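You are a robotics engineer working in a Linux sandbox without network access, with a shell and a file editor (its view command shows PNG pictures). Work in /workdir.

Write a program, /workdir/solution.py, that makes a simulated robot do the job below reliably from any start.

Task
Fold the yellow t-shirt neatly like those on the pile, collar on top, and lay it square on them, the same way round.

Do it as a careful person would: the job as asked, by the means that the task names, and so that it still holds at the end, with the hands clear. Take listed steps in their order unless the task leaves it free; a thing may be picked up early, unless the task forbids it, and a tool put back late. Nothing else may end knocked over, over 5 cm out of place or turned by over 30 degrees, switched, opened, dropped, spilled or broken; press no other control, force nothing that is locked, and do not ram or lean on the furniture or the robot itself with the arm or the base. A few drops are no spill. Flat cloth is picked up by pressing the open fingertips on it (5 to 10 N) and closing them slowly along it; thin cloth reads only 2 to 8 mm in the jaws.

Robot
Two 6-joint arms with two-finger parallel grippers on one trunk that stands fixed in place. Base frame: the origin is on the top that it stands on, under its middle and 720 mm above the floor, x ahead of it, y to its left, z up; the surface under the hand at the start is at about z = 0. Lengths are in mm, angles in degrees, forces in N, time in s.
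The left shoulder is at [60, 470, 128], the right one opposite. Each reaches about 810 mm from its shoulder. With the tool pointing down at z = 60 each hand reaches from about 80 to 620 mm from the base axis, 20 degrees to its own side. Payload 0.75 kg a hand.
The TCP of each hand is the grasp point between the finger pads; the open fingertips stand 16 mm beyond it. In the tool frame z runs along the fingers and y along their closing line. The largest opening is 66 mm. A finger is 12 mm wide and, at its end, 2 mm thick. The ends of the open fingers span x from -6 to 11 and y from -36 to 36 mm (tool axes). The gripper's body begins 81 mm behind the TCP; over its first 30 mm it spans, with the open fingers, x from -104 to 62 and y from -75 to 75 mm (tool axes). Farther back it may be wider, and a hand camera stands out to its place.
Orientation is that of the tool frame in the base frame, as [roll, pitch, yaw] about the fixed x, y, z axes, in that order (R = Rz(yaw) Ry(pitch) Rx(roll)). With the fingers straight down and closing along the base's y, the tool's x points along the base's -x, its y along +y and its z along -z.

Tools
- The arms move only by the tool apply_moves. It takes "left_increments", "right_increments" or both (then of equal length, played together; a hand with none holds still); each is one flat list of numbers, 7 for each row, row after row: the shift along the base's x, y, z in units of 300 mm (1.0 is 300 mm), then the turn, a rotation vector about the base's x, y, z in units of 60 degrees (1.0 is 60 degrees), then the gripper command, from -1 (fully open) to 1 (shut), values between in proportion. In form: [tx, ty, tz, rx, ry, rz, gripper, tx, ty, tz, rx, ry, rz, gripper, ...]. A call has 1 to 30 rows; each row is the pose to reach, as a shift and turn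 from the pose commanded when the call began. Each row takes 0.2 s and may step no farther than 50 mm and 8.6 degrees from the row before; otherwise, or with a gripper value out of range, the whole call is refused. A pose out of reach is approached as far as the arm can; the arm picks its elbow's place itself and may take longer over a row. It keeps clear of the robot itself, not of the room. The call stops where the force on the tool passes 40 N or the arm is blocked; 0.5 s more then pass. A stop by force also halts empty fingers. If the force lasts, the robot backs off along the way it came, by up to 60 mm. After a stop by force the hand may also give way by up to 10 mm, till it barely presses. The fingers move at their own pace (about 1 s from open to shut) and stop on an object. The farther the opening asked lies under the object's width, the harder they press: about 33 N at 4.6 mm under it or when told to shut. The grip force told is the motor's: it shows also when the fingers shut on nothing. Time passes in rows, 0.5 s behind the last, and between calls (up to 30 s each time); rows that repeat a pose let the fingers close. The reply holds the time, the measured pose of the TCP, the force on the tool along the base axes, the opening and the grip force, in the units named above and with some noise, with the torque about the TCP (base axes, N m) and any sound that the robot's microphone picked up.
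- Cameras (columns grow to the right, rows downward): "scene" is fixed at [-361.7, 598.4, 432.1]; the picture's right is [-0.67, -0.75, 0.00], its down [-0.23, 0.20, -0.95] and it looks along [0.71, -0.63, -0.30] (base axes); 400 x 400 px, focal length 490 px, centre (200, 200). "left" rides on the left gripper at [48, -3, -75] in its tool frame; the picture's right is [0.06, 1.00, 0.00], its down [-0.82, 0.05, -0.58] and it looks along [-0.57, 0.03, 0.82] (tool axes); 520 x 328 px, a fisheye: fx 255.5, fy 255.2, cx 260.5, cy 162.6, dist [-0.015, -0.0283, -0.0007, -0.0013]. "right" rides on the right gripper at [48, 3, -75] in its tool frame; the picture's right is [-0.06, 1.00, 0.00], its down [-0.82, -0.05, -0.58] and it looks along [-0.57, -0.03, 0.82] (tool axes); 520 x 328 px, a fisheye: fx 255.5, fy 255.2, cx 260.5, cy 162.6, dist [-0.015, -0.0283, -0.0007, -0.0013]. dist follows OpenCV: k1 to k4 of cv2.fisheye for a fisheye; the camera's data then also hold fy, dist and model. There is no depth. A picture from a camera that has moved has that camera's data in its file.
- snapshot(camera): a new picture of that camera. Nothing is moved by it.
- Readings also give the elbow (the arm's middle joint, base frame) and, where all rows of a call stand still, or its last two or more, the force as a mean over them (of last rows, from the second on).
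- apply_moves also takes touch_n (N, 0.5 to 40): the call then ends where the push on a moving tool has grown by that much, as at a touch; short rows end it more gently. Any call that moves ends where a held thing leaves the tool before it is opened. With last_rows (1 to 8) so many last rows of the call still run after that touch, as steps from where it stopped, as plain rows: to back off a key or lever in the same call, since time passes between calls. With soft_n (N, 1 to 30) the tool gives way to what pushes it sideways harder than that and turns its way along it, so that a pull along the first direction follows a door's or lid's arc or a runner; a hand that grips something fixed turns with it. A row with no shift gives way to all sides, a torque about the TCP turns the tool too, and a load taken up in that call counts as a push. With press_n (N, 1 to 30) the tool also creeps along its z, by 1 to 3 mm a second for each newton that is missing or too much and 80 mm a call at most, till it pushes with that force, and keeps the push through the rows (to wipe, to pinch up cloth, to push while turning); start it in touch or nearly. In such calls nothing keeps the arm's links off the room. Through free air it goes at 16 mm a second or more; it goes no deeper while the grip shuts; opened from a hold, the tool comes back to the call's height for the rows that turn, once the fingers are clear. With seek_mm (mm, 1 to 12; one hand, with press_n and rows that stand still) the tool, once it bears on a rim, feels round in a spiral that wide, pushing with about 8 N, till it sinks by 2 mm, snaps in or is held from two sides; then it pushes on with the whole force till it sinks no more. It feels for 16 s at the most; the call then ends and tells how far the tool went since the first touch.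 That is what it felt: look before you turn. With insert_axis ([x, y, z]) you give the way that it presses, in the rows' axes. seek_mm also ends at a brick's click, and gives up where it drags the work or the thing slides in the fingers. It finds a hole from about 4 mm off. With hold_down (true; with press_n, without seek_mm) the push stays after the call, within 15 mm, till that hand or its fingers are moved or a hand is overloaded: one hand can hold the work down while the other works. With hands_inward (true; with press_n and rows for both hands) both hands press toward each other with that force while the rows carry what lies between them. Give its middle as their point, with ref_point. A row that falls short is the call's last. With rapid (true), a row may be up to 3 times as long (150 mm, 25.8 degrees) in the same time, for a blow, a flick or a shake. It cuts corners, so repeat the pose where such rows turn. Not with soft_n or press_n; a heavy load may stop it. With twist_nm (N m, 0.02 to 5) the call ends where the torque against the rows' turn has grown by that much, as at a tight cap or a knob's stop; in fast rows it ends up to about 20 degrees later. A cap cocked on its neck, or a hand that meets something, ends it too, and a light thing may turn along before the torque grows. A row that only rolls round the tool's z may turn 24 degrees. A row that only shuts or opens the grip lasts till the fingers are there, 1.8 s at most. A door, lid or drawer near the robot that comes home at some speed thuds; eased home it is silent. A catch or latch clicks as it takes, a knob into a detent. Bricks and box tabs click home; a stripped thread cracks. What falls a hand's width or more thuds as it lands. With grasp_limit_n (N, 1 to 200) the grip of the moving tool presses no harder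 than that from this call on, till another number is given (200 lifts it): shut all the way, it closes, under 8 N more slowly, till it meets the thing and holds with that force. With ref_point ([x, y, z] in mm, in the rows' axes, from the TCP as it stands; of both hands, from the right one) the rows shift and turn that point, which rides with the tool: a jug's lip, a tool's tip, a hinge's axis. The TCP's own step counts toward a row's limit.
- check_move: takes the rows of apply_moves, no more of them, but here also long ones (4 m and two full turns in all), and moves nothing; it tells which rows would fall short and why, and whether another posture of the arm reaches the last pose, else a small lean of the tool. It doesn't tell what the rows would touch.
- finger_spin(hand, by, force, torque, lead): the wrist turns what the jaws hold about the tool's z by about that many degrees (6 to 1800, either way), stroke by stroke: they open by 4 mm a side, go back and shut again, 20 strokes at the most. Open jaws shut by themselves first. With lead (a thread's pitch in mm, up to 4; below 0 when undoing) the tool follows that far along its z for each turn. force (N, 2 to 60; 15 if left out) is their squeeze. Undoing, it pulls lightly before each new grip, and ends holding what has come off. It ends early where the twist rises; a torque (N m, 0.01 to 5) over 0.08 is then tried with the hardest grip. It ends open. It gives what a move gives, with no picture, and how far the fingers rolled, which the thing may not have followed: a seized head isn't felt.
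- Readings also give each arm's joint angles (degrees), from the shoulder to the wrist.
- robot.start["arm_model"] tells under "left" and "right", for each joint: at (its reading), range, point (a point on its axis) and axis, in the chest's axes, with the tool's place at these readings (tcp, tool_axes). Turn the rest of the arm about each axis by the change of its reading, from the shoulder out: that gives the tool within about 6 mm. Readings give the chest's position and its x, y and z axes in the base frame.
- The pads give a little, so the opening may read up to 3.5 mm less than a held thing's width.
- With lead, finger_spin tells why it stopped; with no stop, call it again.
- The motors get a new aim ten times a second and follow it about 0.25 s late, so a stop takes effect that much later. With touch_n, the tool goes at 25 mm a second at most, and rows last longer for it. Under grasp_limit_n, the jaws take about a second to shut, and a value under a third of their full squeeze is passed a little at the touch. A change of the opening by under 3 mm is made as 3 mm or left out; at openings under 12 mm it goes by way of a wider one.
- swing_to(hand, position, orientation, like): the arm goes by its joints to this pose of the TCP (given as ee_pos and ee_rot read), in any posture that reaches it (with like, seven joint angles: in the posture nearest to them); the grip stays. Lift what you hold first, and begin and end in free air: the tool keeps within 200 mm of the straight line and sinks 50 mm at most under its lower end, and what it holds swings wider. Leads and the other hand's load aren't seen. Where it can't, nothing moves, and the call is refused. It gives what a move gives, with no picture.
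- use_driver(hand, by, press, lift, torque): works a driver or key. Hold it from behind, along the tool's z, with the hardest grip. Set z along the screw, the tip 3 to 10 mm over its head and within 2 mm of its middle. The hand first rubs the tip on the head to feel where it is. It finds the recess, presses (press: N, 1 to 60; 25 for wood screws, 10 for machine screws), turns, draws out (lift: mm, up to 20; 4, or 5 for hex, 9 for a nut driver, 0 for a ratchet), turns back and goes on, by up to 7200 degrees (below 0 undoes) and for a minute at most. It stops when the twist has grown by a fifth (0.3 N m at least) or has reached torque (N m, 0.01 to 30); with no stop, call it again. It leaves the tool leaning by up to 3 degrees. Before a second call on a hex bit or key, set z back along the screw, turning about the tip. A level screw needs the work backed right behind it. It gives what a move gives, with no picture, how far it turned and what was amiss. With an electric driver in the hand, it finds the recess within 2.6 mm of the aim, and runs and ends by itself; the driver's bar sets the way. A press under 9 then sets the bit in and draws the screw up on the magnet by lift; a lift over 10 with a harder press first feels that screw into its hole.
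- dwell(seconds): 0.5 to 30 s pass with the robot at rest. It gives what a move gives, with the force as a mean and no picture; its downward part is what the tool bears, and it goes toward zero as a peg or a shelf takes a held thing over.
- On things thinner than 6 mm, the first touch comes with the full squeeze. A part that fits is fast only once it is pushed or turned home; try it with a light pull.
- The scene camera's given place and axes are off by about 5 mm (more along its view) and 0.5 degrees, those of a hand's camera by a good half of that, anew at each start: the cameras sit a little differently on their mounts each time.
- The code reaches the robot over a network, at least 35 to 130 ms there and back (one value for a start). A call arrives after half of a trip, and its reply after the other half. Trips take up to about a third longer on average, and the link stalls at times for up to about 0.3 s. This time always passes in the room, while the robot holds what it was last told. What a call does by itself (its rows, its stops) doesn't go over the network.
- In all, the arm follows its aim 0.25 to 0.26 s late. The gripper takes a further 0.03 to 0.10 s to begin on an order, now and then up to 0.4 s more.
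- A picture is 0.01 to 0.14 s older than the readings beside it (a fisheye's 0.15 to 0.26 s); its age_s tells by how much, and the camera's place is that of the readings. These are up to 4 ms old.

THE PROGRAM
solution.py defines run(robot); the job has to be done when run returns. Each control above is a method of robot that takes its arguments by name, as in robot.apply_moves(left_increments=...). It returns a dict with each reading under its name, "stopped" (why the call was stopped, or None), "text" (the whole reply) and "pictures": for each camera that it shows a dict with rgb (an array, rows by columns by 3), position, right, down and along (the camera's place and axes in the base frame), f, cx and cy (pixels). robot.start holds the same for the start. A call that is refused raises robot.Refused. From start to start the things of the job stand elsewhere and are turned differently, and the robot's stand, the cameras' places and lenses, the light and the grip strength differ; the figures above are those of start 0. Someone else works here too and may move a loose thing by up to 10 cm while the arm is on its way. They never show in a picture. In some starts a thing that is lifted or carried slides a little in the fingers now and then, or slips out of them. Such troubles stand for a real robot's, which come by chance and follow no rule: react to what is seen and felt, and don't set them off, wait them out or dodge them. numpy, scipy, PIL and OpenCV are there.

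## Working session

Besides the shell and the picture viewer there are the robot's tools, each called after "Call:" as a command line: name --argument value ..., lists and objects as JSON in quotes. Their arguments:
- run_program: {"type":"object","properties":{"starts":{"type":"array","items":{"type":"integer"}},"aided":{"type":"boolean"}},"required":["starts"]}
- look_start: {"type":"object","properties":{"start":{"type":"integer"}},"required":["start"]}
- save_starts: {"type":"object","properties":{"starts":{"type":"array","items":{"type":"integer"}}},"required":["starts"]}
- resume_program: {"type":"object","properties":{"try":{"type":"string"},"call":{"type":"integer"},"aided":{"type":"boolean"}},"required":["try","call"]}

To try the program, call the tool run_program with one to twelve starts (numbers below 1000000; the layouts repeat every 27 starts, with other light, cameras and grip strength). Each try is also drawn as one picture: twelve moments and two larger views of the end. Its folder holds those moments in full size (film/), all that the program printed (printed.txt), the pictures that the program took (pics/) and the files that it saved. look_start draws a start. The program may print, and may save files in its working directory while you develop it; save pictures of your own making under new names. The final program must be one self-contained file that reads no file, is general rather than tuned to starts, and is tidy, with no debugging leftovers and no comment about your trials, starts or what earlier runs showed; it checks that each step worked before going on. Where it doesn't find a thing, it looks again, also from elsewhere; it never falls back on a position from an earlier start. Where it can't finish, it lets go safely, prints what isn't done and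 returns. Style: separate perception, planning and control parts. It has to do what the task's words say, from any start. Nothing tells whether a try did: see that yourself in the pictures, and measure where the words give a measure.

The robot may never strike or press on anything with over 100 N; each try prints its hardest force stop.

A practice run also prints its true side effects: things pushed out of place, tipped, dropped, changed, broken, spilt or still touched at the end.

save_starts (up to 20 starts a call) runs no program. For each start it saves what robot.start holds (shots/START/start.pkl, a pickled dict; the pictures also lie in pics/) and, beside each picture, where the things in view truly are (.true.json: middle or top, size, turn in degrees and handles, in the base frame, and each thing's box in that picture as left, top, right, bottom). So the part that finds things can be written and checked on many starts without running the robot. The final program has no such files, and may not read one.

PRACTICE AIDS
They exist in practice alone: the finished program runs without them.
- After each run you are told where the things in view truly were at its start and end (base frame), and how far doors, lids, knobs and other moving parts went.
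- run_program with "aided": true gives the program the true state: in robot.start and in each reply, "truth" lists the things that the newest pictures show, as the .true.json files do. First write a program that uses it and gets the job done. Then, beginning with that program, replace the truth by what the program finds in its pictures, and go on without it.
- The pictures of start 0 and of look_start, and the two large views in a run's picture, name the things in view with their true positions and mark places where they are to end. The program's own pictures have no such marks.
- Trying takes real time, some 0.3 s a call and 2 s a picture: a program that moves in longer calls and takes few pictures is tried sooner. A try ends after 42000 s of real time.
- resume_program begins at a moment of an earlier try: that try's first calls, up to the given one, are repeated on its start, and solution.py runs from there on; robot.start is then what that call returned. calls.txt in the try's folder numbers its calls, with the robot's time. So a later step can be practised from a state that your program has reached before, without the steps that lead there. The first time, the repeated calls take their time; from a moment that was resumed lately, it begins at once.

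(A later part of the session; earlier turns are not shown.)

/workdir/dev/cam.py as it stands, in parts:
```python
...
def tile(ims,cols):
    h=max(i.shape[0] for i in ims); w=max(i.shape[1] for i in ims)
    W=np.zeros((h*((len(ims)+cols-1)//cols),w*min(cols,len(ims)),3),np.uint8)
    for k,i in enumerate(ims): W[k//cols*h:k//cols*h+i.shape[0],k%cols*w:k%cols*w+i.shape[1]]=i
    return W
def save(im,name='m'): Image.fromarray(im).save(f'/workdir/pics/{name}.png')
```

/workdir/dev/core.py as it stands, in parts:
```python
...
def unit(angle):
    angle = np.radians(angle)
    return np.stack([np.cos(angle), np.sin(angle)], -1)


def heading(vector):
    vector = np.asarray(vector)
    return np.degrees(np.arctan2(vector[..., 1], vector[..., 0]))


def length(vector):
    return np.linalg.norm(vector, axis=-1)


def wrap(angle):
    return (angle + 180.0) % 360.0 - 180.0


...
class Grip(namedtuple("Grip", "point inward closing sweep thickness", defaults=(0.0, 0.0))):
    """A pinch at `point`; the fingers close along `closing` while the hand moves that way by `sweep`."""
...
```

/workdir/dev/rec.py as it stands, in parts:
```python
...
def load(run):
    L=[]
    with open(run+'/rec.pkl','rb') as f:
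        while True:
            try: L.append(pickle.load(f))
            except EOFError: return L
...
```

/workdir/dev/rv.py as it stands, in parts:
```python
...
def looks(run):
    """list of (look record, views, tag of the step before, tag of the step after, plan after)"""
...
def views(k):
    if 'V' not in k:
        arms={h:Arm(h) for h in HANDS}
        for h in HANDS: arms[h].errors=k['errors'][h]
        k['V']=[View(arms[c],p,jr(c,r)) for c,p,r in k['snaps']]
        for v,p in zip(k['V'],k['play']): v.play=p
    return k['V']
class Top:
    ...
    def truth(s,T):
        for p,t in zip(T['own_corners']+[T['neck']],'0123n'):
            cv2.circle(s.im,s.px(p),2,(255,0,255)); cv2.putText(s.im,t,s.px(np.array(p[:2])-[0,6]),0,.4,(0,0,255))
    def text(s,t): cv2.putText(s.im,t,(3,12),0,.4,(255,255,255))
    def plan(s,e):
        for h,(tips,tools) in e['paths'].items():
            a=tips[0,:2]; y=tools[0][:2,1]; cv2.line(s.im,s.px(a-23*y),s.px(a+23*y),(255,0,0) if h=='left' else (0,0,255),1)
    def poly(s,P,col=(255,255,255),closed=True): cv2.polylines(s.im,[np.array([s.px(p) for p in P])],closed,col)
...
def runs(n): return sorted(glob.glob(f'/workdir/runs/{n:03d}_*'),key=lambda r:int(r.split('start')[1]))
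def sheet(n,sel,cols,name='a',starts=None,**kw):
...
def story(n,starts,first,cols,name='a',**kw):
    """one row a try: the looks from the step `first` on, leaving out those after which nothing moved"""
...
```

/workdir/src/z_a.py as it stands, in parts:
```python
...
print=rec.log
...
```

```bash
cd /workdir && cat dev/rv.py dev/sim.py dev/dry.py dev/rec.py dev/ed.py; ls; ls pics | tail -30
```

```text
"""viewer for recorded runs"""
import sys,glob; sys.path.insert(0,'/workdir/dev')
from core import *
import rec
from cam import tile,save
from t1 import jr
def looks(run):
    """list of (look record, views, tag of the step before, tag of the step after, plan after)"""
    L=rec.load(run); out=[]; snaps=[]; read=None; tag='start'
    for e in L:
        if e['kind']=='call':
            if e['name']=='snapshot':
                c=e['args']['camera']
                if c!='scene': snaps.append((c,e['reply']['pictures'][c],read))
            else: read=e['reply']
        elif e['kind']=='look':
            out.append(dict(e,snaps=snaps[-e['nviews']:],before=tag,plans=[]))
        elif e['kind']=='plan':
            tag=e['tag']
            if out: out[-1]['plans'].append(e)
    return out
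def views(k):
    if 'V' not in k:
        arms={h:Arm(h) for h in HANDS}
        for h in HANDS: arms[h].errors=k['errors'][h]
        k['V']=[View(arms[c],p,jr(c,r)) for c,p,r in k['snaps']]
        for v,p in zip(k['V'],k['play']): v.play=p
    return k['V']
class Top:
    def __init__(s,V,h=3,x=(80,680),y=(-250,430),res=2.,power=2):
        s.x,s.y,s.res=x,y,res
        X,Y=np.meshgrid(np.arange(x[1],x[0],-res),np.arange(y[1],y[0],-res),indexing='ij'); P=at_height(np.stack([X,Y],-1),h); acc=0;tot=0
        for v in V:
            rgb,o=v.sample(P,v.picture['rgb'],v.open); w=(v.weight(P)**power*(o>.99))[...,None]; acc=acc+rgb*w; tot=tot+w
        s.im=np.ascontiguousarray((acc/(tot+1e-30)).astype(np.uint8))
    def px(s,p): return (int(round((s.y[1]-p[1])/s.res)),int(round((s.x[1]-p[0])/s.res)))
    def truth(s,T):
        for p,t in zip(T['own_corners']+[T['neck']],'0123n'):
            cv2.circle(s.im,s.px(p),2,(255,0,255)); cv2.putText(s.im,t,s.px(np.array(p[:2])-[0,6]),0,.4,(0,0,255))
    def text(s,t): cv2.putText(s.im,t,(3,12),0,.4,(255,255,255))
    def plan(s,e):
        for h,(tips,tools) in e['paths'].items():
            a=tips[0,:2]; y=tools[0][:2,1]; cv2.line(s.im,s.px(a-23*y),s.px(a+23*y),(255,0,0) if h=='left' else (0,0,255),1)
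    def poly(s,P,col=(255,255,255),closed=True): cv2.polylines(s.im,[np.array([s.px(p) for p in P])],closed,col)
def scenes(run,lo=0,hi=999):
    return [(e['n'],e['tag'],e['reply']['pictures']['scene']['rgb']) for e in rec.load(run) if e['kind']=='call' and e['name']=='snapshot' and e['args']['camera']=='scene' and lo<=e['n']<=hi]
def runs(n): return sorted(glob.glob(f'/workdir/runs/{n:03d}_*'),key=lambda r:int(r.split('start')[1]))
def sheet(n,sel,cols,name='a',starts=None,**kw):
    ims=[]
    for r in runs(n):
        if starts and int(r.split('start')[1]) not in starts: continue
        for i,k in enumerate(looks(r)):
            if sel(i,k):
                t=Top(views(k),k['height'],**kw)
                if k['truth']: t.truth(k['truth'])
                t.text(f"{r.split('start')[1]}#{i} {k['before']}")
                for e in k['plans']: t.plan(e)
                ims.append(t.im)
    save(tile(ims,cols),name); return len(ims)
def hovers(run):
    """(plan, hand, view, truth, look) of the close looks"""
    L=rec.load(run); out=[]; plan=None; left=[]; K=iter(looks(run))
    for e in L:
        if e['kind']=='look': k=next(K)
        elif e['kind']=='plan': plan=e; left=list(e['paths'])
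        elif e['kind']=='call':
            if e['name']!='snapshot':
                read=e['reply']
                if any(v[-1]>.99 for n,v in e['args'].items() if 'increments' in n): left=[]
            elif e['args']['camera'] in left:
                h=e['args']['camera']; a=Arm(h); a.errors=k['errors'][h]; left.remove(h)
                out.append((plan,h,View(a,e['reply']['pictures'][h],jr(h,read)),k['truth'],k))
    return out
def story(n,starts,first,cols,name='a',**kw):
    """one row a try: the looks from the step `first` on, leaving out those after which nothing moved"""
    ims=[]
    for r in runs(n):
        s=int(r.split('start')[1])
        if s not in starts: continue
        K=looks(r); i0=[i for i,k in enumerate(K) if k['before']==first][-1]; row=[]
        for i in range(i0,len(K)):
            k=K[i]
            if i+1<len(K) and k['truth'] and np.abs(np.subtract(k['truth']['own_corners'],K[i+1]['truth']['own_corners'])).max()<3: continue
            t=Top(views(k),k['height'],**kw)
            if k['truth']: t.truth(k['truth'])
            t.text(f"{s}#{i} {k['before']}")
            for e in k['plans']: t.plan(e)
            row.append(t.im)
        ims+=(row+[row[0]*0]*cols)[:cols]
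    save(tile(ims,cols),name)
"""rendering stand-in for dry runs: perfect kinematics, paper-like shirt set by the harness"""
import sys,pickle,json,time,copy; sys.path.insert(0,'/workdir/dev')
from core import *
import core
from cam import rays,tile,save
np.set_printoptions(precision=1,suppress=True,linewidth=200)
def full(h,q):
    s=-SIDE[h]; q=q*[s,1,1,s,1,s]; return list(np.insert(q,2,0.))
class Sim:
    class Refused(Exception): pass
    def __init__(s,i):
        s.start=pickle.load(open(f'/workdir/shots/{i}/start.pkl','rb'))
        arms,V,s.pile,s.top,s.walls=pickle.load(open(f'/tmp/cal_{i}.pkl','rb'))
        s.mount={v.arm.hand:v for v in V[:2]}
        s.poly=[Outline(V,3.).points]; s.z=3.; s.neck=None
        rng=np.random.default_rng(i); s.tex=blur(rng.normal(size=(700,900)),2.); s.tex/=s.tex.std()
        s.q={h:np.delete(s.start[h+'_joint angles'],2)*[-SIDE[h],1,1,-SIDE[h],1,-SIDE[h]] for h in HANDS}
        s.cmd={h:(tcp(forward(h,s.q[h])),forward(h,s.q[h]).tool) for h in HANDS}; s.w={h:66. for h in HANDS}; s.t=0; s.arm={h:Arm(h) for h in HANDS}
        s.room=Room(); s.room.walls=(s.walls[0][5:-5],s.walls[1][5:-5]); s.room.pile,s.room.pile_top=s.pile,s.top
        s.trace=[]; s.awake=0
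        uv=np.moveaxis(np.mgrid[0:328,0:520],0,-1)[...,::-1]
        s.rays={h:rays({**v.picture,'right':[1,0,0],'down':[0,1,0],'along':[0,0,1]},uv) for h,v in s.mount.items()}
        s.fing={h:np.all([~v.open for v in V if v.arm.hand==h],0) for h in HANDS}
    def reply(s):
        r={'stopped':None,'text':'','time_s':round(s.t,1),'pictures':{}}
        for h in HANDS: r[h+'_joint angles']=full(h,s.q[h]); r[h+'_grip_width']=s.w[h]; r[h+'_wrist_force']=[0,0,0]; r[h+'_ee_pos']=list(tcp(forward(h,s.q[h])))
        return r
    def apply_moves(s,**a):
        M={h:np.array(a[h+'_increments']).reshape(-1,7) for h in HANDS if h+'_increments' in a}
        n=len(next(iter(M.values()))); assert 1<=n<=30 and all(len(m)==n for m in M.values()); o=dict(s.cmd)
        worst=99; mg=99
        for k in range(n):
            for h,m in M.items():
                p=o[h][0]+m[k,:3]*300; R=rotation(m[k,3:6]*60)@o[h][1]
                assert length(p-s.cmd[h][0])<50 and length(rotation_between(s.cmd[h][1],R))<8.6,(length(p-s.cmd[h][0]),length(rotation_between(s.cmd[h][1],R)))
                assert -1<=m[k,6]<=1
                s.cmd[h]=(p,R); tip=p+16*R[:,2]; tip[2]=max(tip[2],s.room.surface(tip[:2])-1)
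                s.q[h]=inverse(h,tip,R); w=33*(1-m[k,6]); s.w[h]=max(w,4.)
                if s.t>3: mg=min(mg,joint_margin(s.q[h]))
            B=[forward(h,s.q[h]) for h in HANDS]
            worst=min(worst,gap_between(*B)-26,*(s.room.clearance(b)+10 for b in B))
            s.trace.append((s.t,{h:forward(h,s.q[h]) for h in HANDS},dict(s.w)))
        dt=.2*n+.6; s.t+=dt
        if min(s.w.values())<60: s.awake+=dt
        if worst<0 or mg<-3: print(f'   !! t={s.t:.1f} clearance {worst:.0f} margin {mg:.0f}')
        return s.reply()
    def swing_to(s,**a): s.t+=1; return s.reply()
    def snapshot(s,camera):
        if camera=='scene': return {'pictures':{}}
        v=s.mount[camera]; rd=forward(camera,s.q[camera]); tr=s.arm[camera].links(s.q[camera])
        pic={**v.picture,'position':rd.tip+rd.tool@v.mount_place}
        pic['right'],pic['down'],pic['along']=v.mount_axes@rd.tool.T
        P=tr.tip+tr.tool@v.mount_place; D=s.rays[camera]@(v.mount_axes@tr.tool.T); D[...,2]=np.minimum(D[...,2],-1e-3)
        at=lambda z:(P+D*((z-P[2])/D[...,2])[...,None])[...,:2]
        G=at(0); im=np.array([110,150,120.])*(1+.03*lookup(s.tex,(G+[400,900])/2))[...,None]
        im[(s.room.wall_distance(G[::4,::4])<0).repeat(4,0).repeat(4,1)]=200
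        def neck(B,G,top):
            L=B.local(G); return (np.abs(L[...,0])<50)&(np.abs(L[...,1]-top+62-42*np.abs(L[...,0]/58)**2.6)<2.5)
        G=at(s.top-10); im[s.pile.distance(G)<0]=[200,90,80]; G=at(s.top); im[neck(s.pile,G,s.pile.length/2)]=[150,65,60]
        m=np.zeros((420,512),np.uint8)
        for p in s.poly:
            cv2.fillPoly(m,[(to_cells(p)[:,::-1]*16).astype(np.int32)],1,shift=4) if p.dtype!=bool else np.copyto(m,1,where=p)
        G=at(s.z); im[lookup(m.astype(float),to_cells(G))>.5]=[215,165,50]
        if s.neck is not None: im[neck(s.neck,at(s.z+10),s.neck.length/2)]=[160,120,35]
        im[s.fing[camera]]=45
        pic['rgb']=np.clip(im+np.random.normal(0,1.5,im.shape),0,255).astype(np.uint8); s.t+=.1
        return {'pictures':{camera:pic}}
    def set_shape(s,shape): s.poly=[shape.distance(GRID,SHIRT)<0]; s.z=[3,6,10,16][len(shape.folds)]
from sim import *
from t1 import mosaic,px
import traceback,rec,os,builtins
rec.log=builtins.print; rec.dump=lambda x:None
os.makedirs('/workdir/locks',exist_ok=True)
exec(open('/workdir/src/z_a.py').read(),core.__dict__)
core.print=lambda *a:None if a[0] in('STEP','  shift') else builtins.print(*a)
def dry(i,noise=(8,8,2),pics=None):
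    R=Sim(i); rng=np.random.default_rng(i); R.n=0; R.t0=time.time(); R.Y=None; R.tag=''
    job=core.Dev(R); carry=job.hands.carry; T=[time.time()]
    def c(plan,outline):
        cpu=time.time()-T[0]; t0,a0=R.t,R.awake; carry(plan,outline); n=R.tag; d=''
        for h,p in plan.paths.items():
            q=job.hands.arms[h].joints(*p); ln=np.degrees(np.arccos(np.clip(-p.tools[:,2,2],-1,1))); sk=wrap(2*(heading(p.tools[0][:,1])-plan.grips[h].closing))/2
            d+=f' {h[0]} {plan.grips[h].point.round()} skew {sk:.0f} lean {ln[0]:.0f}/{ln.max():.0f}/{ln[plan.rests[-2]]:.0f} top {p.tips[:,2].max():.0f}'
        print(i,n,f'cpu {cpu:.1f} sim {R.t-t0:.1f} awake {R.awake-a0:.1f}',d)
        if pics is not None:
            im=mosaic(outline.views,3)
            for h,p in plan.paths.items():
                col=(255,0,0) if h=='left' else (0,0,255)
                cv2.polylines(im,[np.array([px(x[:2]) for x in p.tips])],False,col)
                for r in plan.rests[:-1]:
                    a=p.tips[r,:2]; y=p.tools[r][:2,1]; x=p.tools[r][:2,0]; cv2.line(im,px(a-23*y),px(a+23*y),(255,255,255),2); cv2.line(im,px(a),px(a+25*x),(0,0,0))
            pics.append(im[30:,60:-60])
        if n=='drag':
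            a=plan.paths['left'].tips[-1,:2]; tw=heading(a-[260,-10])
            R.poly=[Box(a,tw,0,0).place(np.array([[0,14],[25,-20],[60,-200],[30,-440],[-50,-430],[-130,-330],[-70,-200],[-25,-20]])*[-1,1])]
        elif n=='lay_by_ends':
            a,b=[plan.paths[h].tips[-1,:2] for h in HANDS]
            R.set_shape(Shape((a+b)/2-[108,0]+rng.normal(size=2)*noise[:2],rng.normal()*noise[2],[(90,100)]))
        elif n=='lay_by_hem':
            p=job.placement; R.set_shape(Shape(p.frame.centre+rng.normal(size=2)*noise[:2],p.frame.heading+rng.normal()*noise[2]))
        elif n.startswith('stack'):
            b=R.pile; R.poly=[b.place(np.array([[1,1],[1,-1],[-1,-1],[-1,1]])*[b.width/2,b.length/2])]; R.z=R.top+14; R.neck=b
        T[0]=time.time()
    job.hands.carry=c
    core.script(job,R,R.set_shape)
    print(i,'total sim',round(R.t),'awake',round(R.awake))
    return R,job
if __name__=='__main__':
    pics=[]
    for i in sys.argv[1:]: dry(int(i),pics=pics)
    save(tile(pics[:9],3),'a')
"""practice-only recorder: wraps the robot, logs calls, pictures and truth"""
import pickle,time,json,builtins,numpy as np
np.set_printoptions(precision=1,suppress=True,linewidth=200)
def log(*a):
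    with open('log.txt','a') as f: builtins.print(*a,file=f)
def dump(x):
    with open('rec.pkl','ab') as f: pickle.dump(x,f)
def load(run):
    L=[]
    with open(run+'/rec.pkl','rb') as f:
        while True:
            try: L.append(pickle.load(f))
            except EOFError: return L
def layout(robot):
    p=np.array(robot.start['left_ee_pos']+robot.start['right_ee_pos'])
    P=[pickle.load(open(f'/workdir/shots/{i}/start.pkl','rb')) for i in range(27)]
    return int(np.argmin([np.abs(np.array(s['left_ee_pos']+s['right_ee_pos'])-p).sum() for s in P]))
class Rec:
    def __init__(s,robot):
        s.r=robot; s.start=robot.start; s.Refused=robot.Refused; s.n=0; s.t0=time.time(); s.Y=None; s.tag=''; s.shut=False
    def note(s,name,a,r):
        s.n+=1
        for t in r.get('truth') or []:
            if t['name'][0]=='y': s.Y=t
        dump(dict(kind='call',n=s.n,name=name,args=a,tag=s.tag,reply={k:v for k,v in r.items() if k!='pictures' or name=='snapshot'}))
    def __getattr__(s,name):
        def f(**a):
            t=time.time(); r=getattr(s.r,name)(**a); s.note(name,a,r)
            if name=='apply_moves':
                H=[h for h in('left','right') if h+'_increments' in a]
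                g=[a[h+'_increments'][-1] for h in H]
                if max(g)>-.99 or r['stopped'] or 'reach' in r['text']:
                    log(f"  [{s.n}] t={r['time_s']} real {time.time()-t:.0f}",*[f"{h[0]} {np.array(r[h+'_ee_pos'])} F{np.array(r[h+'_wrist_force'])} w{r[h+'_grip_width']}" for h in H],r['stopped'] or '',*[f'{k}:{v}' for k,v in r.items() if 'reach' in k or 'sound' in k])
                shut=max(g)>.99
                if shut or s.shut: s.snapshot(camera='scene')
                s.shut=shut
            return r
        return f
def edit(p,pairs):
    p='/workdir/src/'+p; s=open(p).read()
    for a,b in pairs:
        if isinstance(a,tuple):
            i=s.index(a[0]); j=s.index(a[1],i) if a[1] else len(s); s=s[:i]+b+s[j:]
        else:
            assert a in s,a; s=s.replace(a,b)
    open(p,'w').write(s)
dev
locks
pics
runs
shots
solution.py
src
start0
a.png
b.png
m.png
scenes.png
```

View /workdir/start0/pics/000_scene.png

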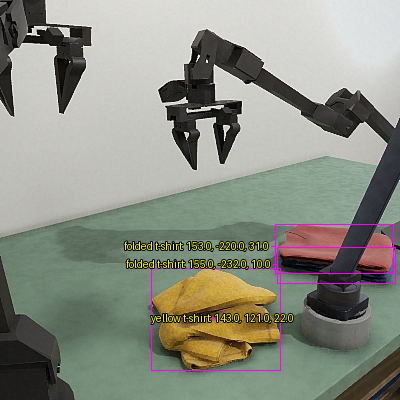

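```bash
cd /workdir/dev && ls ../runs | tail -14 && python3 -c "
from rv import *
story(19,[2,6,17,22],'lay_by_hem',6,'a',res=2.6,x=(-40,680),y=(-400,400))
"
```

```text
018_start5
018_start6
019_start0
019_start1
019_start10
019_start15
019_start17
019_start2
019_start21
019_start22
019_start3
019_start4
019_start5
019_start6
```

View /workdir/pics/a.png

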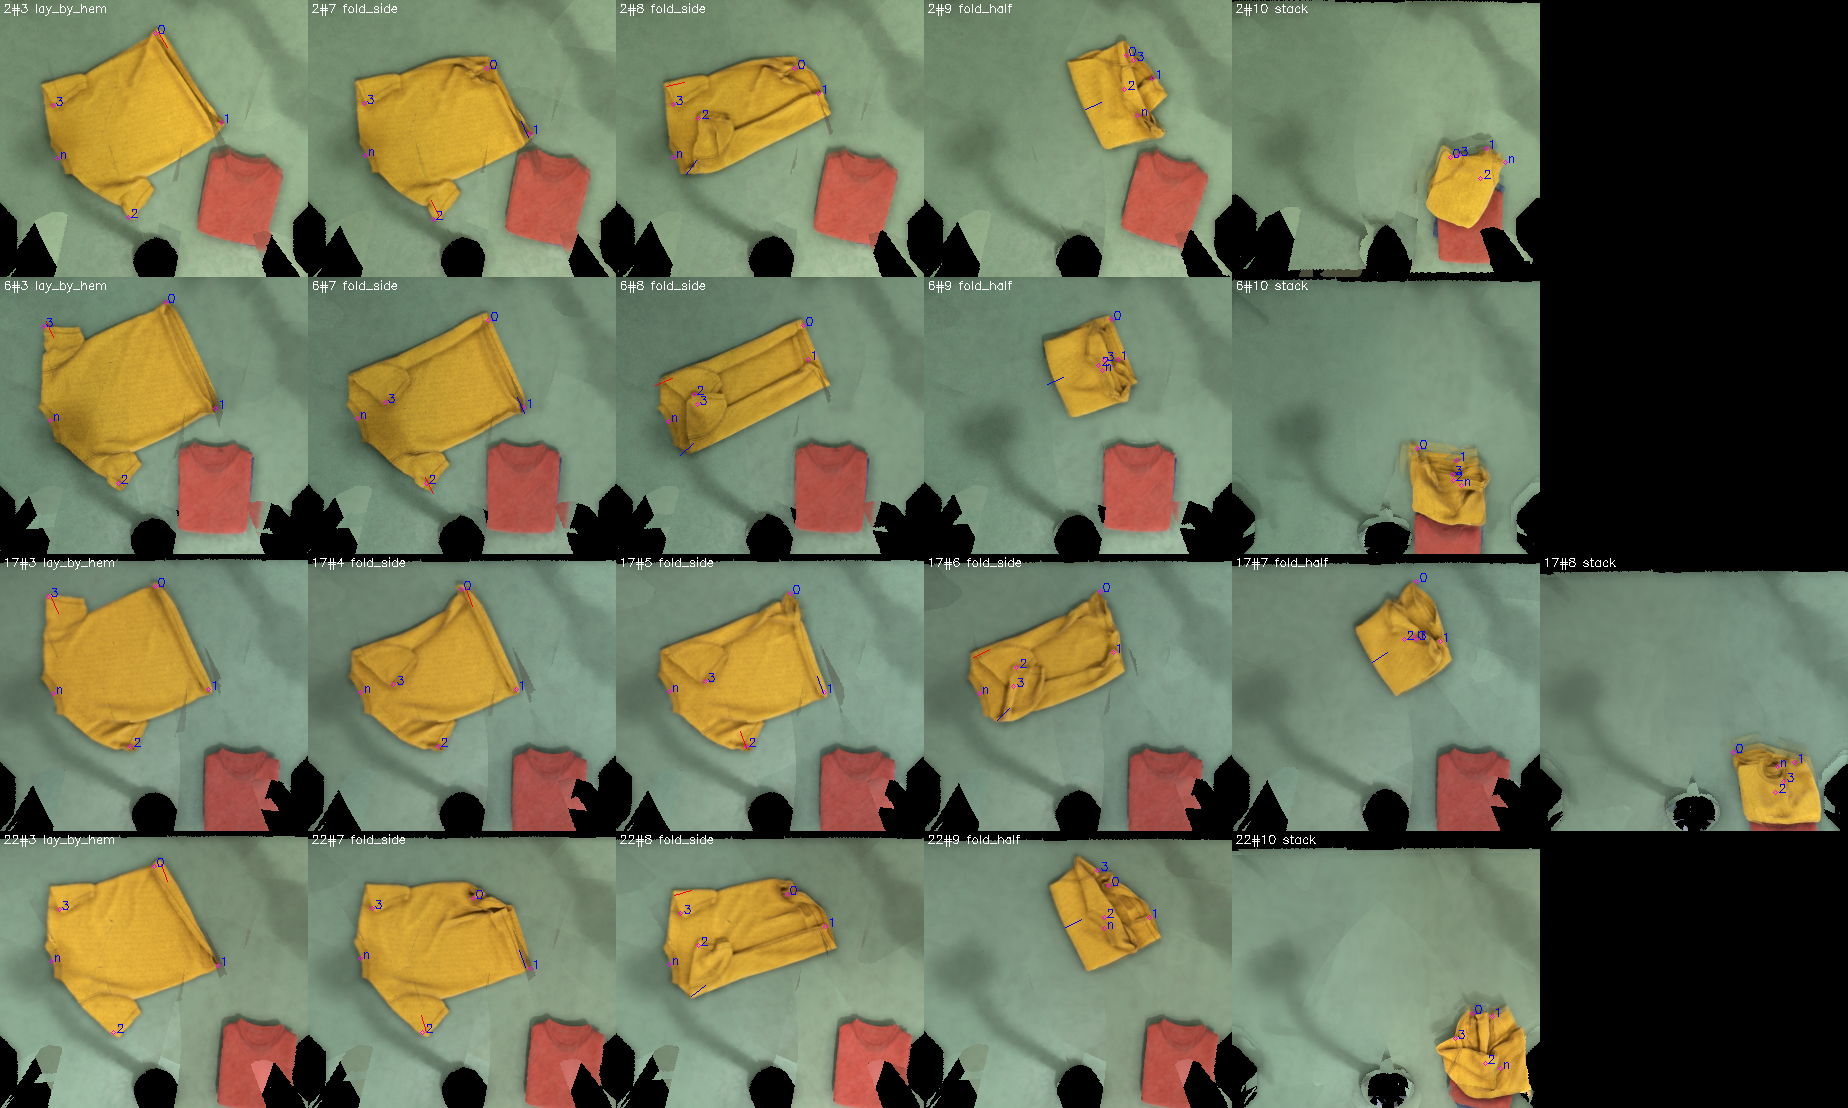

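```bash
cd /workdir/dev && which gcc cc g++ clang; grep -h -E "packet|strip" ../runs/019_*/log.txt | sed -E 's/np.float(32|64)//g; s/(\.[0-9])[0-9]+/\1/g; s/Box\(centre=array//' | cut -c1-120; python3 -c "
from rv import *
ims=[]
for r in runs(19):
    s=int(r.split('start')[1]); K=looks(r)
    for i,k in enumerate(K[:-1]):
        for e in k['plans']:
            if e['tag']=='fold_side':
                for h,(tips,tools) in e['paths'].items():
                    if tips[0,0]>480 and tips[0,1]<120:
                        g=Grip(*e['grips'][h]); sk=wrap(2*(heading(tools[0][:,1])-g.closing))/2
                        a=tips[0,:2]; b=tips[e['rests'][-2],:2]
                        row=[]
                        for kk in (k,K[i+1]):
                            t=Top(views(kk),4,x=(a[0]-190,a[0]+50),y=(a[1]-110,a[1]+150),res=1.1)
                            if kk['truth']: t.truth(kk['truth'])
                            t.plan(e); t.poly([a,b],closed=False); t.text(f'{s}#{i} {h} hands {len(e[\"paths\"])} skew {sk:.0f} top {tips[:e[\"rests\"][-2],2].max():.0f}'); ims.append(t.im)
save(tile(ims,6),'a'); print(len(ims))
"
```

```text
 strip ([388.4,  83.3]), heading=(111.8), width=(227.1), length=(384.2))
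 packet ([434.1, -38.5]), heading=(303.1), width=(257.4), length=(186.0)) None
 strip ([366.8,  73.7]), heading=(113.9), width=(210.5), length=(428.2))
 packet ([424.3, -65.1]), heading=(296.0), width=(223.7), length=(220.0)) None
 strip ([396.4,  86.1]), heading=(110.8), width=(212.8), length=(406.3))
 packet ([456.3, -64.9]), heading=(296.7), width=(234.8), length=(225.6)) None
 strip ([451.7,  53.9]), heading=(90.8), width=(248.4), length=(463.5))
 strip ([396.7,  79. ]), heading=(115.6), width=(222.5), length=(407.6))
 packet ([460.8, -53.5]), heading=(302.9), width=(230.3), length=(218.1)) None
 strip ([388.2,  63.9]), heading=(104.2), width=(255.0), length=(425.7))
 packet ([ 433.1, -115.6]), heading=(292.5), width=(271.3), length=(208.9)) None
 strip ([464.7,  76.2]), heading=(91.4), width=(190.2), length=(426.1))
 strip ([438.8,  75.3]), heading=(109.2), width=(277.5), length=(431.8))
 packet ([483. , -59.8]), heading=(297.2), width=(284.9), length=(214.6)) None
 strip ([375.9,  74.2]), heading=(121.3), width=(205.4), length=(428.1))
 packet ([439.5, -45. ]), heading=(297.8), width=(215.1), length=(216.2)) None
 strip ([378.4,  76.1]), heading=(117.5), width=(204.4), length=(431.3))
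 packet ([429.2, -22.1]), heading=(296.7), width=(217.6), length=(195.2)) None
 strip ([384. ,  39.9]), heading=(101.8), width=(204.0), length=(432.8))
 strip ([380.1,  42.4]), heading=(101.6), width=(210.3), length=(424.2))
 packet ([398.1, -82.8]), heading=(290.0), width=(220.9), length=(198.4)) None
 strip ([391.9,  77.5]), heading=(113.1), width=(210.5), length=(432.7))
 packet ([443.7, -30.6]), heading=(292.2), width=(224.6), length=(198.0)) None
26which: no gcc in (/usr/local/sbin:/usr/local/bin:/usr/sbin:/usr/bin:/sbin:/bin)
which: no cc in (/usr/local/sbin:/usr/local/bin:/usr/sbin:/usr/bin:/sbin:/bin)
which: no g++ in (/usr/local/sbin:/usr/local/bin:/usr/sbin:/usr/bin:/sbin:/bin)
which: no clang in (/usr/local/sbin:/usr/local/bin:/usr/sbin:/usr/bin:/sbin:/bin)
```

View /workdir/pics/a.png

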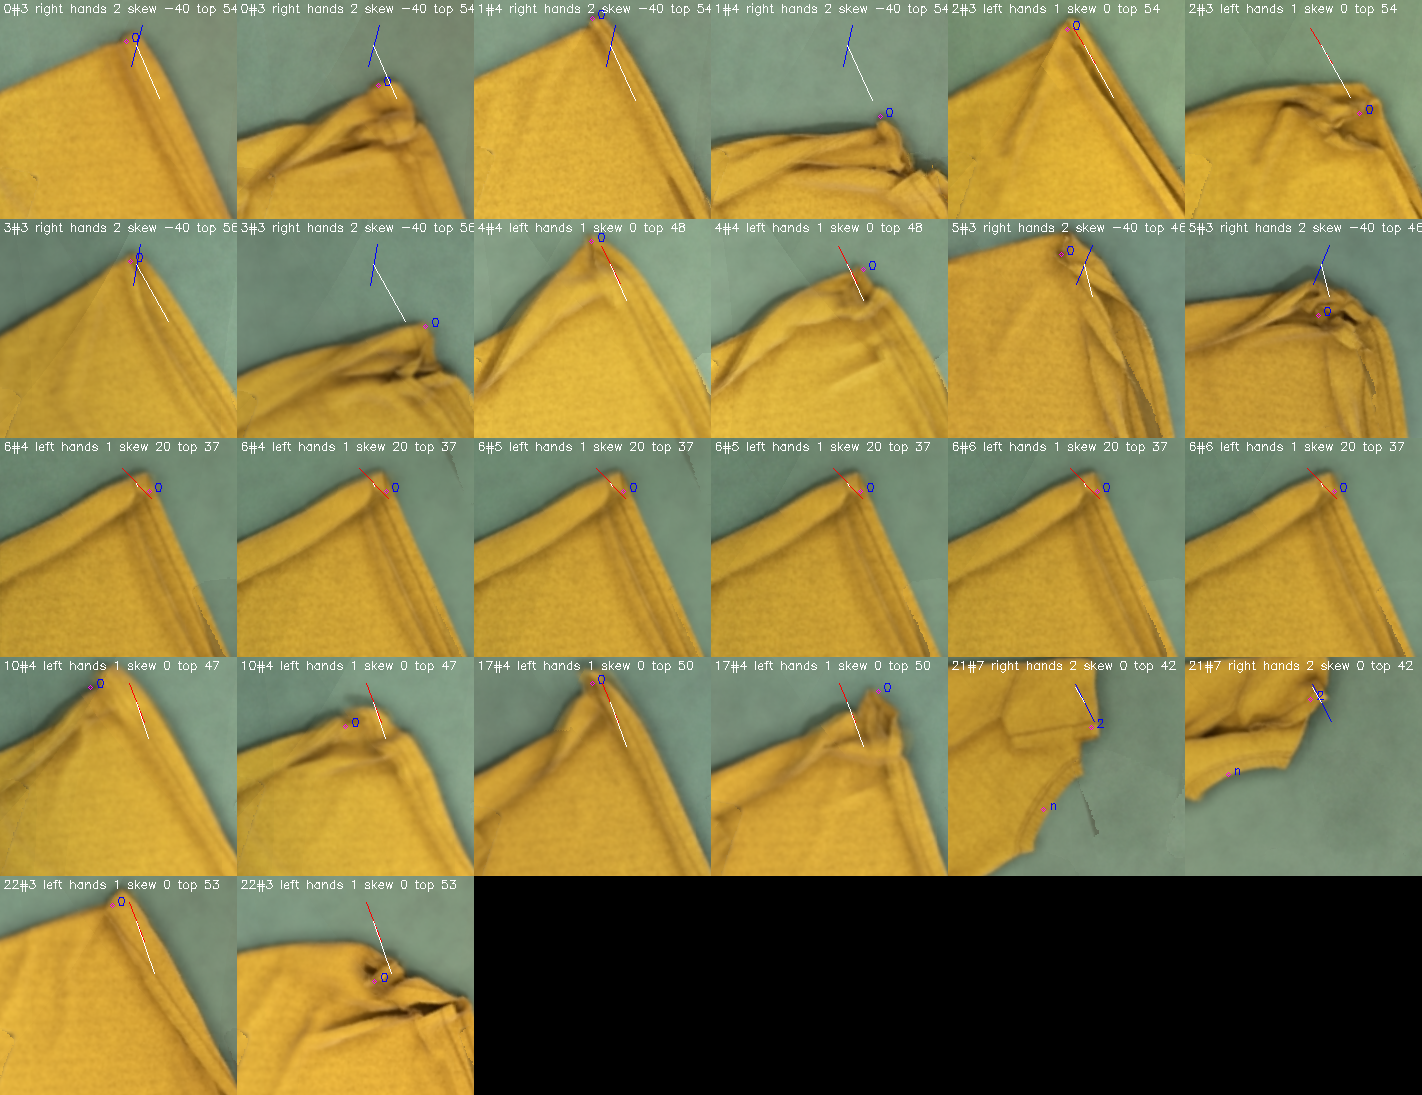

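```bash
cd /workdir/dev && python3 -c "
from rv import *
np.set_printoptions(precision=0,suppress=True,linewidth=200)
for r in runs(19):
    s=int(r.split('start')[1]); K=looks(r)
    i0=[i for i,k in enumerate(K) if k['before']=='lay_by_hem']
    if not i0: continue
    class O: pass
    for i,k in enumerate(K[:-1]):
        for e in k['plans']:
            if e['tag']=='fold_side':
                for h,(tips,tools) in e['paths'].items():
                    g=Grip(*e['grips'][h]); b=tips[e['rests'][-2],:2]; w=unit(heading(b-g.held))
                    def edge(kk):
                        P=kk['points']-g.point; P=P[np.abs(P@[w[1],-w[0]]+(0))<12]; return (P@w).min() if len(P) else np.nan
                    T0,T1=[np.array(kk['truth']['own_corners'])[:,:2] for kk in (k,K[i+1])]; j=length(T0-g.point).argmin()
                    C=23; E=(b-g.point)@w
                    print(s,i,h,len(e['paths']),'far ' if w[0]<0 else 'near','corner',j,'edge0 %.0f'%edge(k),'end %.0f'%E,'edge1 %.0f'%edge(K[i+1]),'slack %.0f'%(2*edge(K[i+1])-C-E),'corner from %.0f to %.0f'%((T0[j]-g.point)@w,(T1[j]-g.point)@w))
"; ls /tmp/cal_* | wc -l; grep -h "^pile" ../runs/019_*/log.txt | sed -E 's/np.float(32|64)//g; s/(\.[0-9])[0-9]+/\1/g; s/Box\(centre=array//g' | cut -c1-170
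```

```text
0 3 left 2 far  corner 3 edge0 -9 end 134 edge1 54 slack -50 corner from 33 to 146
0 3 right 2 far  corner 0 edge0 -14 end 63 edge1 43 slack -1 corner from -9 to 42
0 4 left 2 near corner 2 edge0 -11 end 214 edge1 110 slack -17 corner from -7 to 220
0 4 right 2 near corner 1 edge0 -13 end 67 edge1 26 slack -39 corner from 5 to 66
1 4 left 2 far  corner 3 edge0 -10 end 192 edge1 104 slack -6 corner from -6 to 199
1 4 right 2 far  corner 0 edge0 -13 end 86 edge1 112 slack 114 corner from -15 to 105
1 8 left 2 near corner 2 edge0 -12 end 214 edge1 119 slack 1 corner from -0 to 230
1 8 right 2 near corner 1 edge0 -10 end 50 edge1 49 slack 25 corner from 11 to 79
2 3 left 1 far  corner 0 edge0 -12 end 85 edge1 65 slack 21 corner from -6 to 105
2 7 left 2 near corner 2 edge0 -12 end 254 edge1 138 slack -1 corner from -4 to 280
2 7 right 2 near corner 1 edge0 -11 end 106 edge1 60 slack -10 corner from 4 to 121
3 3 left 2 far  corner 3 edge0 -9 end 115 edge1 58 slack -21 corner from 56 to 140
3 3 right 2 far  corner 0 edge0 -11 end 71 edge1 76 slack 58 corner from -7 to 87
3 4 left 2 near corner 2 edge0 -10 end 217 edge1 119 slack -2 corner from -9 to 235
3 4 right 2 near corner 1 edge0 -11 end 53 edge1 36 slack -3 corner from -9 to 83
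4 3 left 1 far  corner 3 edge0 -8 end 201 edge1 108 slack -9 corner from -5 to 200
4 4 left 1 far  corner 0 edge0 -14 end 63 edge1 29 slack -28 corner from -12 to 32
4 5 left 2 near corner 2 edge0 -11 end 262 edge1 129 slack -28 corner from -9 to 242
4 5 right 2 near corner 1 edge0 -12 end 109 edge1 48 slack -36 corner from -0 to 100
5 3 left 2 far  corner 3 edge0 -6 end 144 edge1 60 slack -48 corner from 4 to 127
5 3 right 2 far  corner 0 edge0 -18 end 56 edge1 39 slack -1 corner from 3 to 73
5 7 left 2 near corner 2 edge0 -10 end 253 edge1 120 slack -35 corner from -7 to 241
5 7 right 2 near corner 1 edge0 -13 end 92 edge1 34 slack -46 corner from -2 to 81
6 3 left 1 far  corner 3 edge0 -10 end 187 edge1 99 slack -12 corner from -13 to 201
6 4 left 1 far  corner 0 edge0 -7 end 3 edge1 -7 slack -40 corner from 13 to 13
6 5 left 1 far  corner 0 edge0 -7 end 4 edge1 -6 slack -39 corner from 13 to 13
6 6 left 1 far  corner 0 edge0 -7 end 3 edge1 -7 slack -39 corner from 13 to 13
6 7 left 2 near corner 2 edge0 -11 end 243 edge1 126 slack -14 corner from 8 to 260
6 7 right 2 near corner 1 edge0 -14 end 91 edge1 49 slack -15 corner from -9 to 130
10 3 left 1 far  corner 3 edge0 -8 end 129 edge1 70 slack -13 corner from 63 to 127
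10 4 left 1 far  corner 0 edge0 -21 end 61 edge1 25 slack -33 corner from -12 to 35
10 5 left 2 near corner 2 edge0 -11 end 195 edge1 98 slack -21 corner from 1 to 192
10 5 right 2 near corner 1 edge0 -11 end 123 edge1 54 slack -38 corner from -13 to 114
17 3 left 1 far  corner 3 edge0 -10 end 230 edge1 122 slack -9 corner from -7 to 240
17 4 left 1 far  corner 0 edge0 -20 end 71 edge1 30 slack -34 corner from -7 to 20
17 5 left 2 near corner 2 edge0 -9 end 227 edge1 105 slack -40 corner from 2 to 228
17 5 right 2 near corner 1 edge0 -13 end 120 edge1 56 slack -30 corner from -3 to 114
22 3 left 1 far  corner 0 edge0 -17 end 80 edge1 50 slack -4 corner from -6 to 83
22 7 left 2 near corner 2 edge0 -11 end 253 edge1 123 slack -31 corner from -0 to 242
22 7 right 2 near corner 1 edge0 -11 end 113 edge1 44 slack -49 corner from -11 to 103
12
pile ([ 153.3, -215.8]), heading=27.8, width=(179.6), length=(219.7)) 38.0 placement ([376.,  84.]), heading=(117.5), width=0.0, length=0.0)
pile ([ 114.7, -201.2]), heading=31.3, width=(179.0), length=(217.8)) 41.0 placement ([376.,  84.]), heading=(117.5), width=0.0, length=0.0)
pile ([  81.7, -206.9]), heading=17.4, width=(180.9), length=(220.4)) 38.0 placement ([376.,  84.]), heading=(117.5), width=0.0, length=0.0)
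pile ([ 176.4, -248.7]), heading=-10.6, width=(181.2), length=(222.1)) 38.0 placement ([384.,  68.]), heading=(122.5), width=0.0, length=0.0)
pile ([  61.4, -221.4]), heading=-2.7, width=(180.2), length=(218.0)) 38.0 placement ([376.,  84.]), heading=(117.5), width=0.0, length=0.0)
pile ([ 169.3, -217.2]), heading=-13.4, width=(181.0), length=(219.4)) 38.0 placement ([384.,  76.]), heading=(120.0), width=0.0, length=0.0)
pile ([  54., -249.]), heading=-7.7, width=(180.2), length=(217.4)) 41.0 placement ([360.,  60.]), heading=(110.0), width=0.0, length=0.0)
pile ([  73.5, -259.1]), heading=-6.8, width=(178.3), length=(218.3)) 41.0 placement ([376.,  84.]), heading=(117.5), width=0.0, length=0.0)
pile ([ 142.7, -234.8]), heading=17.5, width=(179.5), length=(220.2)) 38.0 placement ([376.,  84.]), heading=(117.5), width=0.0, length=0.0)
pile ([ 137.8, -236.6]), heading=1.8, width=(179.7), length=(217.6)) 38.0 placement ([376.,  84.]), heading=(117.5), width=0.0, length=0.0)
pile ([  53. , -174.3]), heading=-12.7, width=(181.2), length=(218.0)) 38.0 placement ([360.,  60.]), heading=(110.0), width=0.0, length=0.0)
pile ([ 135. , -157.5]), heading=0.0, width=(180.0), length=(220.0)) 38.0 placement ([376.,  84.]), heading=(117.5), width=0.0, length=0.0)
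```

```bash
cd /workdir && python3 -c "
import json,glob
for i in range(27):
    out={}
    for f in sorted(glob.glob(f'shots/{i}/pics/*.true.json')):
        d=json.load(open(f)); d=d if isinstance(d,list) else d.get('things',d)
        for t in d:
            if 'folded' in t['name']: out[tuple(t.get('middle',t.get('top',t.get('center',[]))))]=t
    print(i,[(k,[v for n,v in t.items() if 'yaw' in n or 'turn' in n]) for k,t in out.items()])
print(t)
"
```

```text
0 [((), [-65.0])]
1 [((), [-62.0])]
2 [((), [-106.0])]
3 [((), [-75.0])]
4 [((), [-91.0])]
5 []
6 [((), [-96.0])]
7 [((), [-96.0])]
8 [((), [-92.0])]
9 [((), [-104.0])]
10 [((), [-73.0])]
11 [((), [-72.0])]
12 [((), [-102.0])]
13 [((), [-108.0])]
14 []
15 [((), [-104.0])]
16 [((), [-88.0])]
17 [((), [-95.0])]
18 [((), [-85.0])]
19 [((), [-90.0])]
20 [((), [-109.0])]
21 [((), [-97.0])]
22 [((), [-101.0])]
23 [((), [-88.0])]
24 [((), [-105.0])]
25 [((), [-90.0])]
26 [((), [-63.0])]
{'name': 'folded t-shirt', 'centre': [120.0, -219.0, 10.0], 'size': [189.0, 229.0, 21.0], 'yaw': -63.0, 'tilt': 0, 'foot_top_z': [-2.0, 22.0], 'box': [38, 337, 195, 384]}
```

```bash
cd /workdir && for s in 0 1 2 3 4 5 6 10 17 22; do echo $s $(grep -h "VARIANT release" runs/019_start$s/log.txt); done; cd dev; python3 -c "
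from rv import *
ims=[]
for r in runs(19):
    s=int(r.split('start')[1]); K=looks(r)
    if s in(15,21): continue
    for i,k in enumerate(K[:-1]):
        for e in k['plans']:
            if e['tag']=='fold_side' and len(e['paths'])==2 and e['paths']['left'][0][0,0]<300:
                t=Top(views(K[i+1]),7,x=(90,640),y=(-220,340),res=1.5); t.truth(K[i+1]['truth']); t.poly(k['points'],(200,200,255))
                for h,(tips,tools) in e['paths'].items(): t.poly([tips[0,:2],tips[e['rests'][-2],:2]],closed=False)
                t.plan(e); t.text(str(s)); ims.append(t.im)
save(tile(ims,5),'a'); print(len(ims))
"
```

```text
0 VARIANT release (22.0, 0.0)
1 VARIANT release (16.0, 35.0)
2 VARIANT release (16.0, 35.0)
3 VARIANT release (16.0, 35.0)
4 VARIANT release (12.0, 0.0)
5 VARIANT release (12.0, 0.0)
6 VARIANT release (24.0, 35.0)
10 VARIANT release (22.0, 0.0)
17 VARIANT release (22.0, 0.0)
22 VARIANT release (12.0, 0.0)
10
```

View /workdir/pics/a.png

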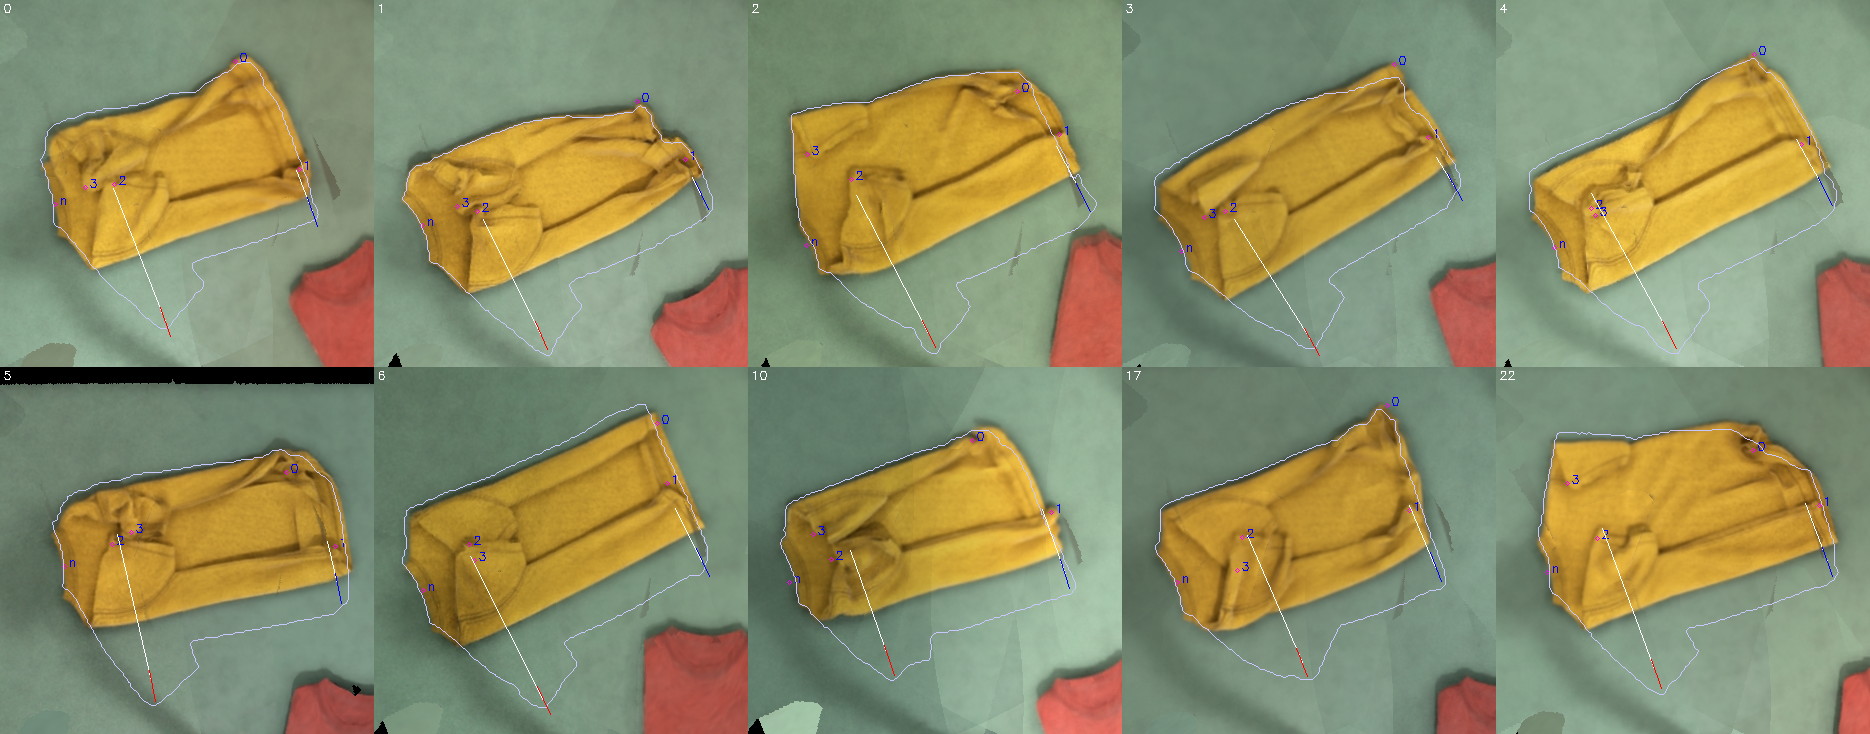

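```bash
cd /workdir/dev && python3 -c "
from rv import *
print(sheet(19,lambda i,k:i<6,6,'a',starts=[15,21,0],res=2.8,x=(-20,700),y=(-300,560)))
"; grep -h -E "STEP|SETBACK|UNREACH" ../runs/019_start15/log.txt ../runs/019_start21/log.txt | cut -c1-80 | head -30
```

```text
18
STEP drag call 55 real 203
STEP lay_by_ends call 88 real 717
STEP lay_by_ends call 110 real 1171
STEP drag call 134 real 1760
STEP lay_by_ends call 167 real 2307
STEP fold_side call 189 real 2892
SETBACK the shirt is not where it was expected
STEP fold_side call 199 real 2920
SETBACK the shirt is not where it was expected
STEP fold_side call 209 real 2948
SETBACK the shirt is not where it was expected
STEP fold_side call 219 real 2976
STEP fold_half call 244 real 3283
UNREACHABLE the hands cannot reach the shirt as it lies
STEP drag call 54 real 207
STEP lay_by_ends call 87 real 838
STEP lay_by_ends call 109 real 1300
STEP drag call 131 real 1845
STEP lay_by_ends call 153 real 2326
STEP fold_side call 177 real 2876
STEP fold_side call 199 real 3084
UNREACHABLE the hands cannot reach the shirt as it lies
STEP fold_side call 208 real 3111
STEP fold_half call 233 real 3470
UNREACHABLE the hands cannot reach the shirt as it lies
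```

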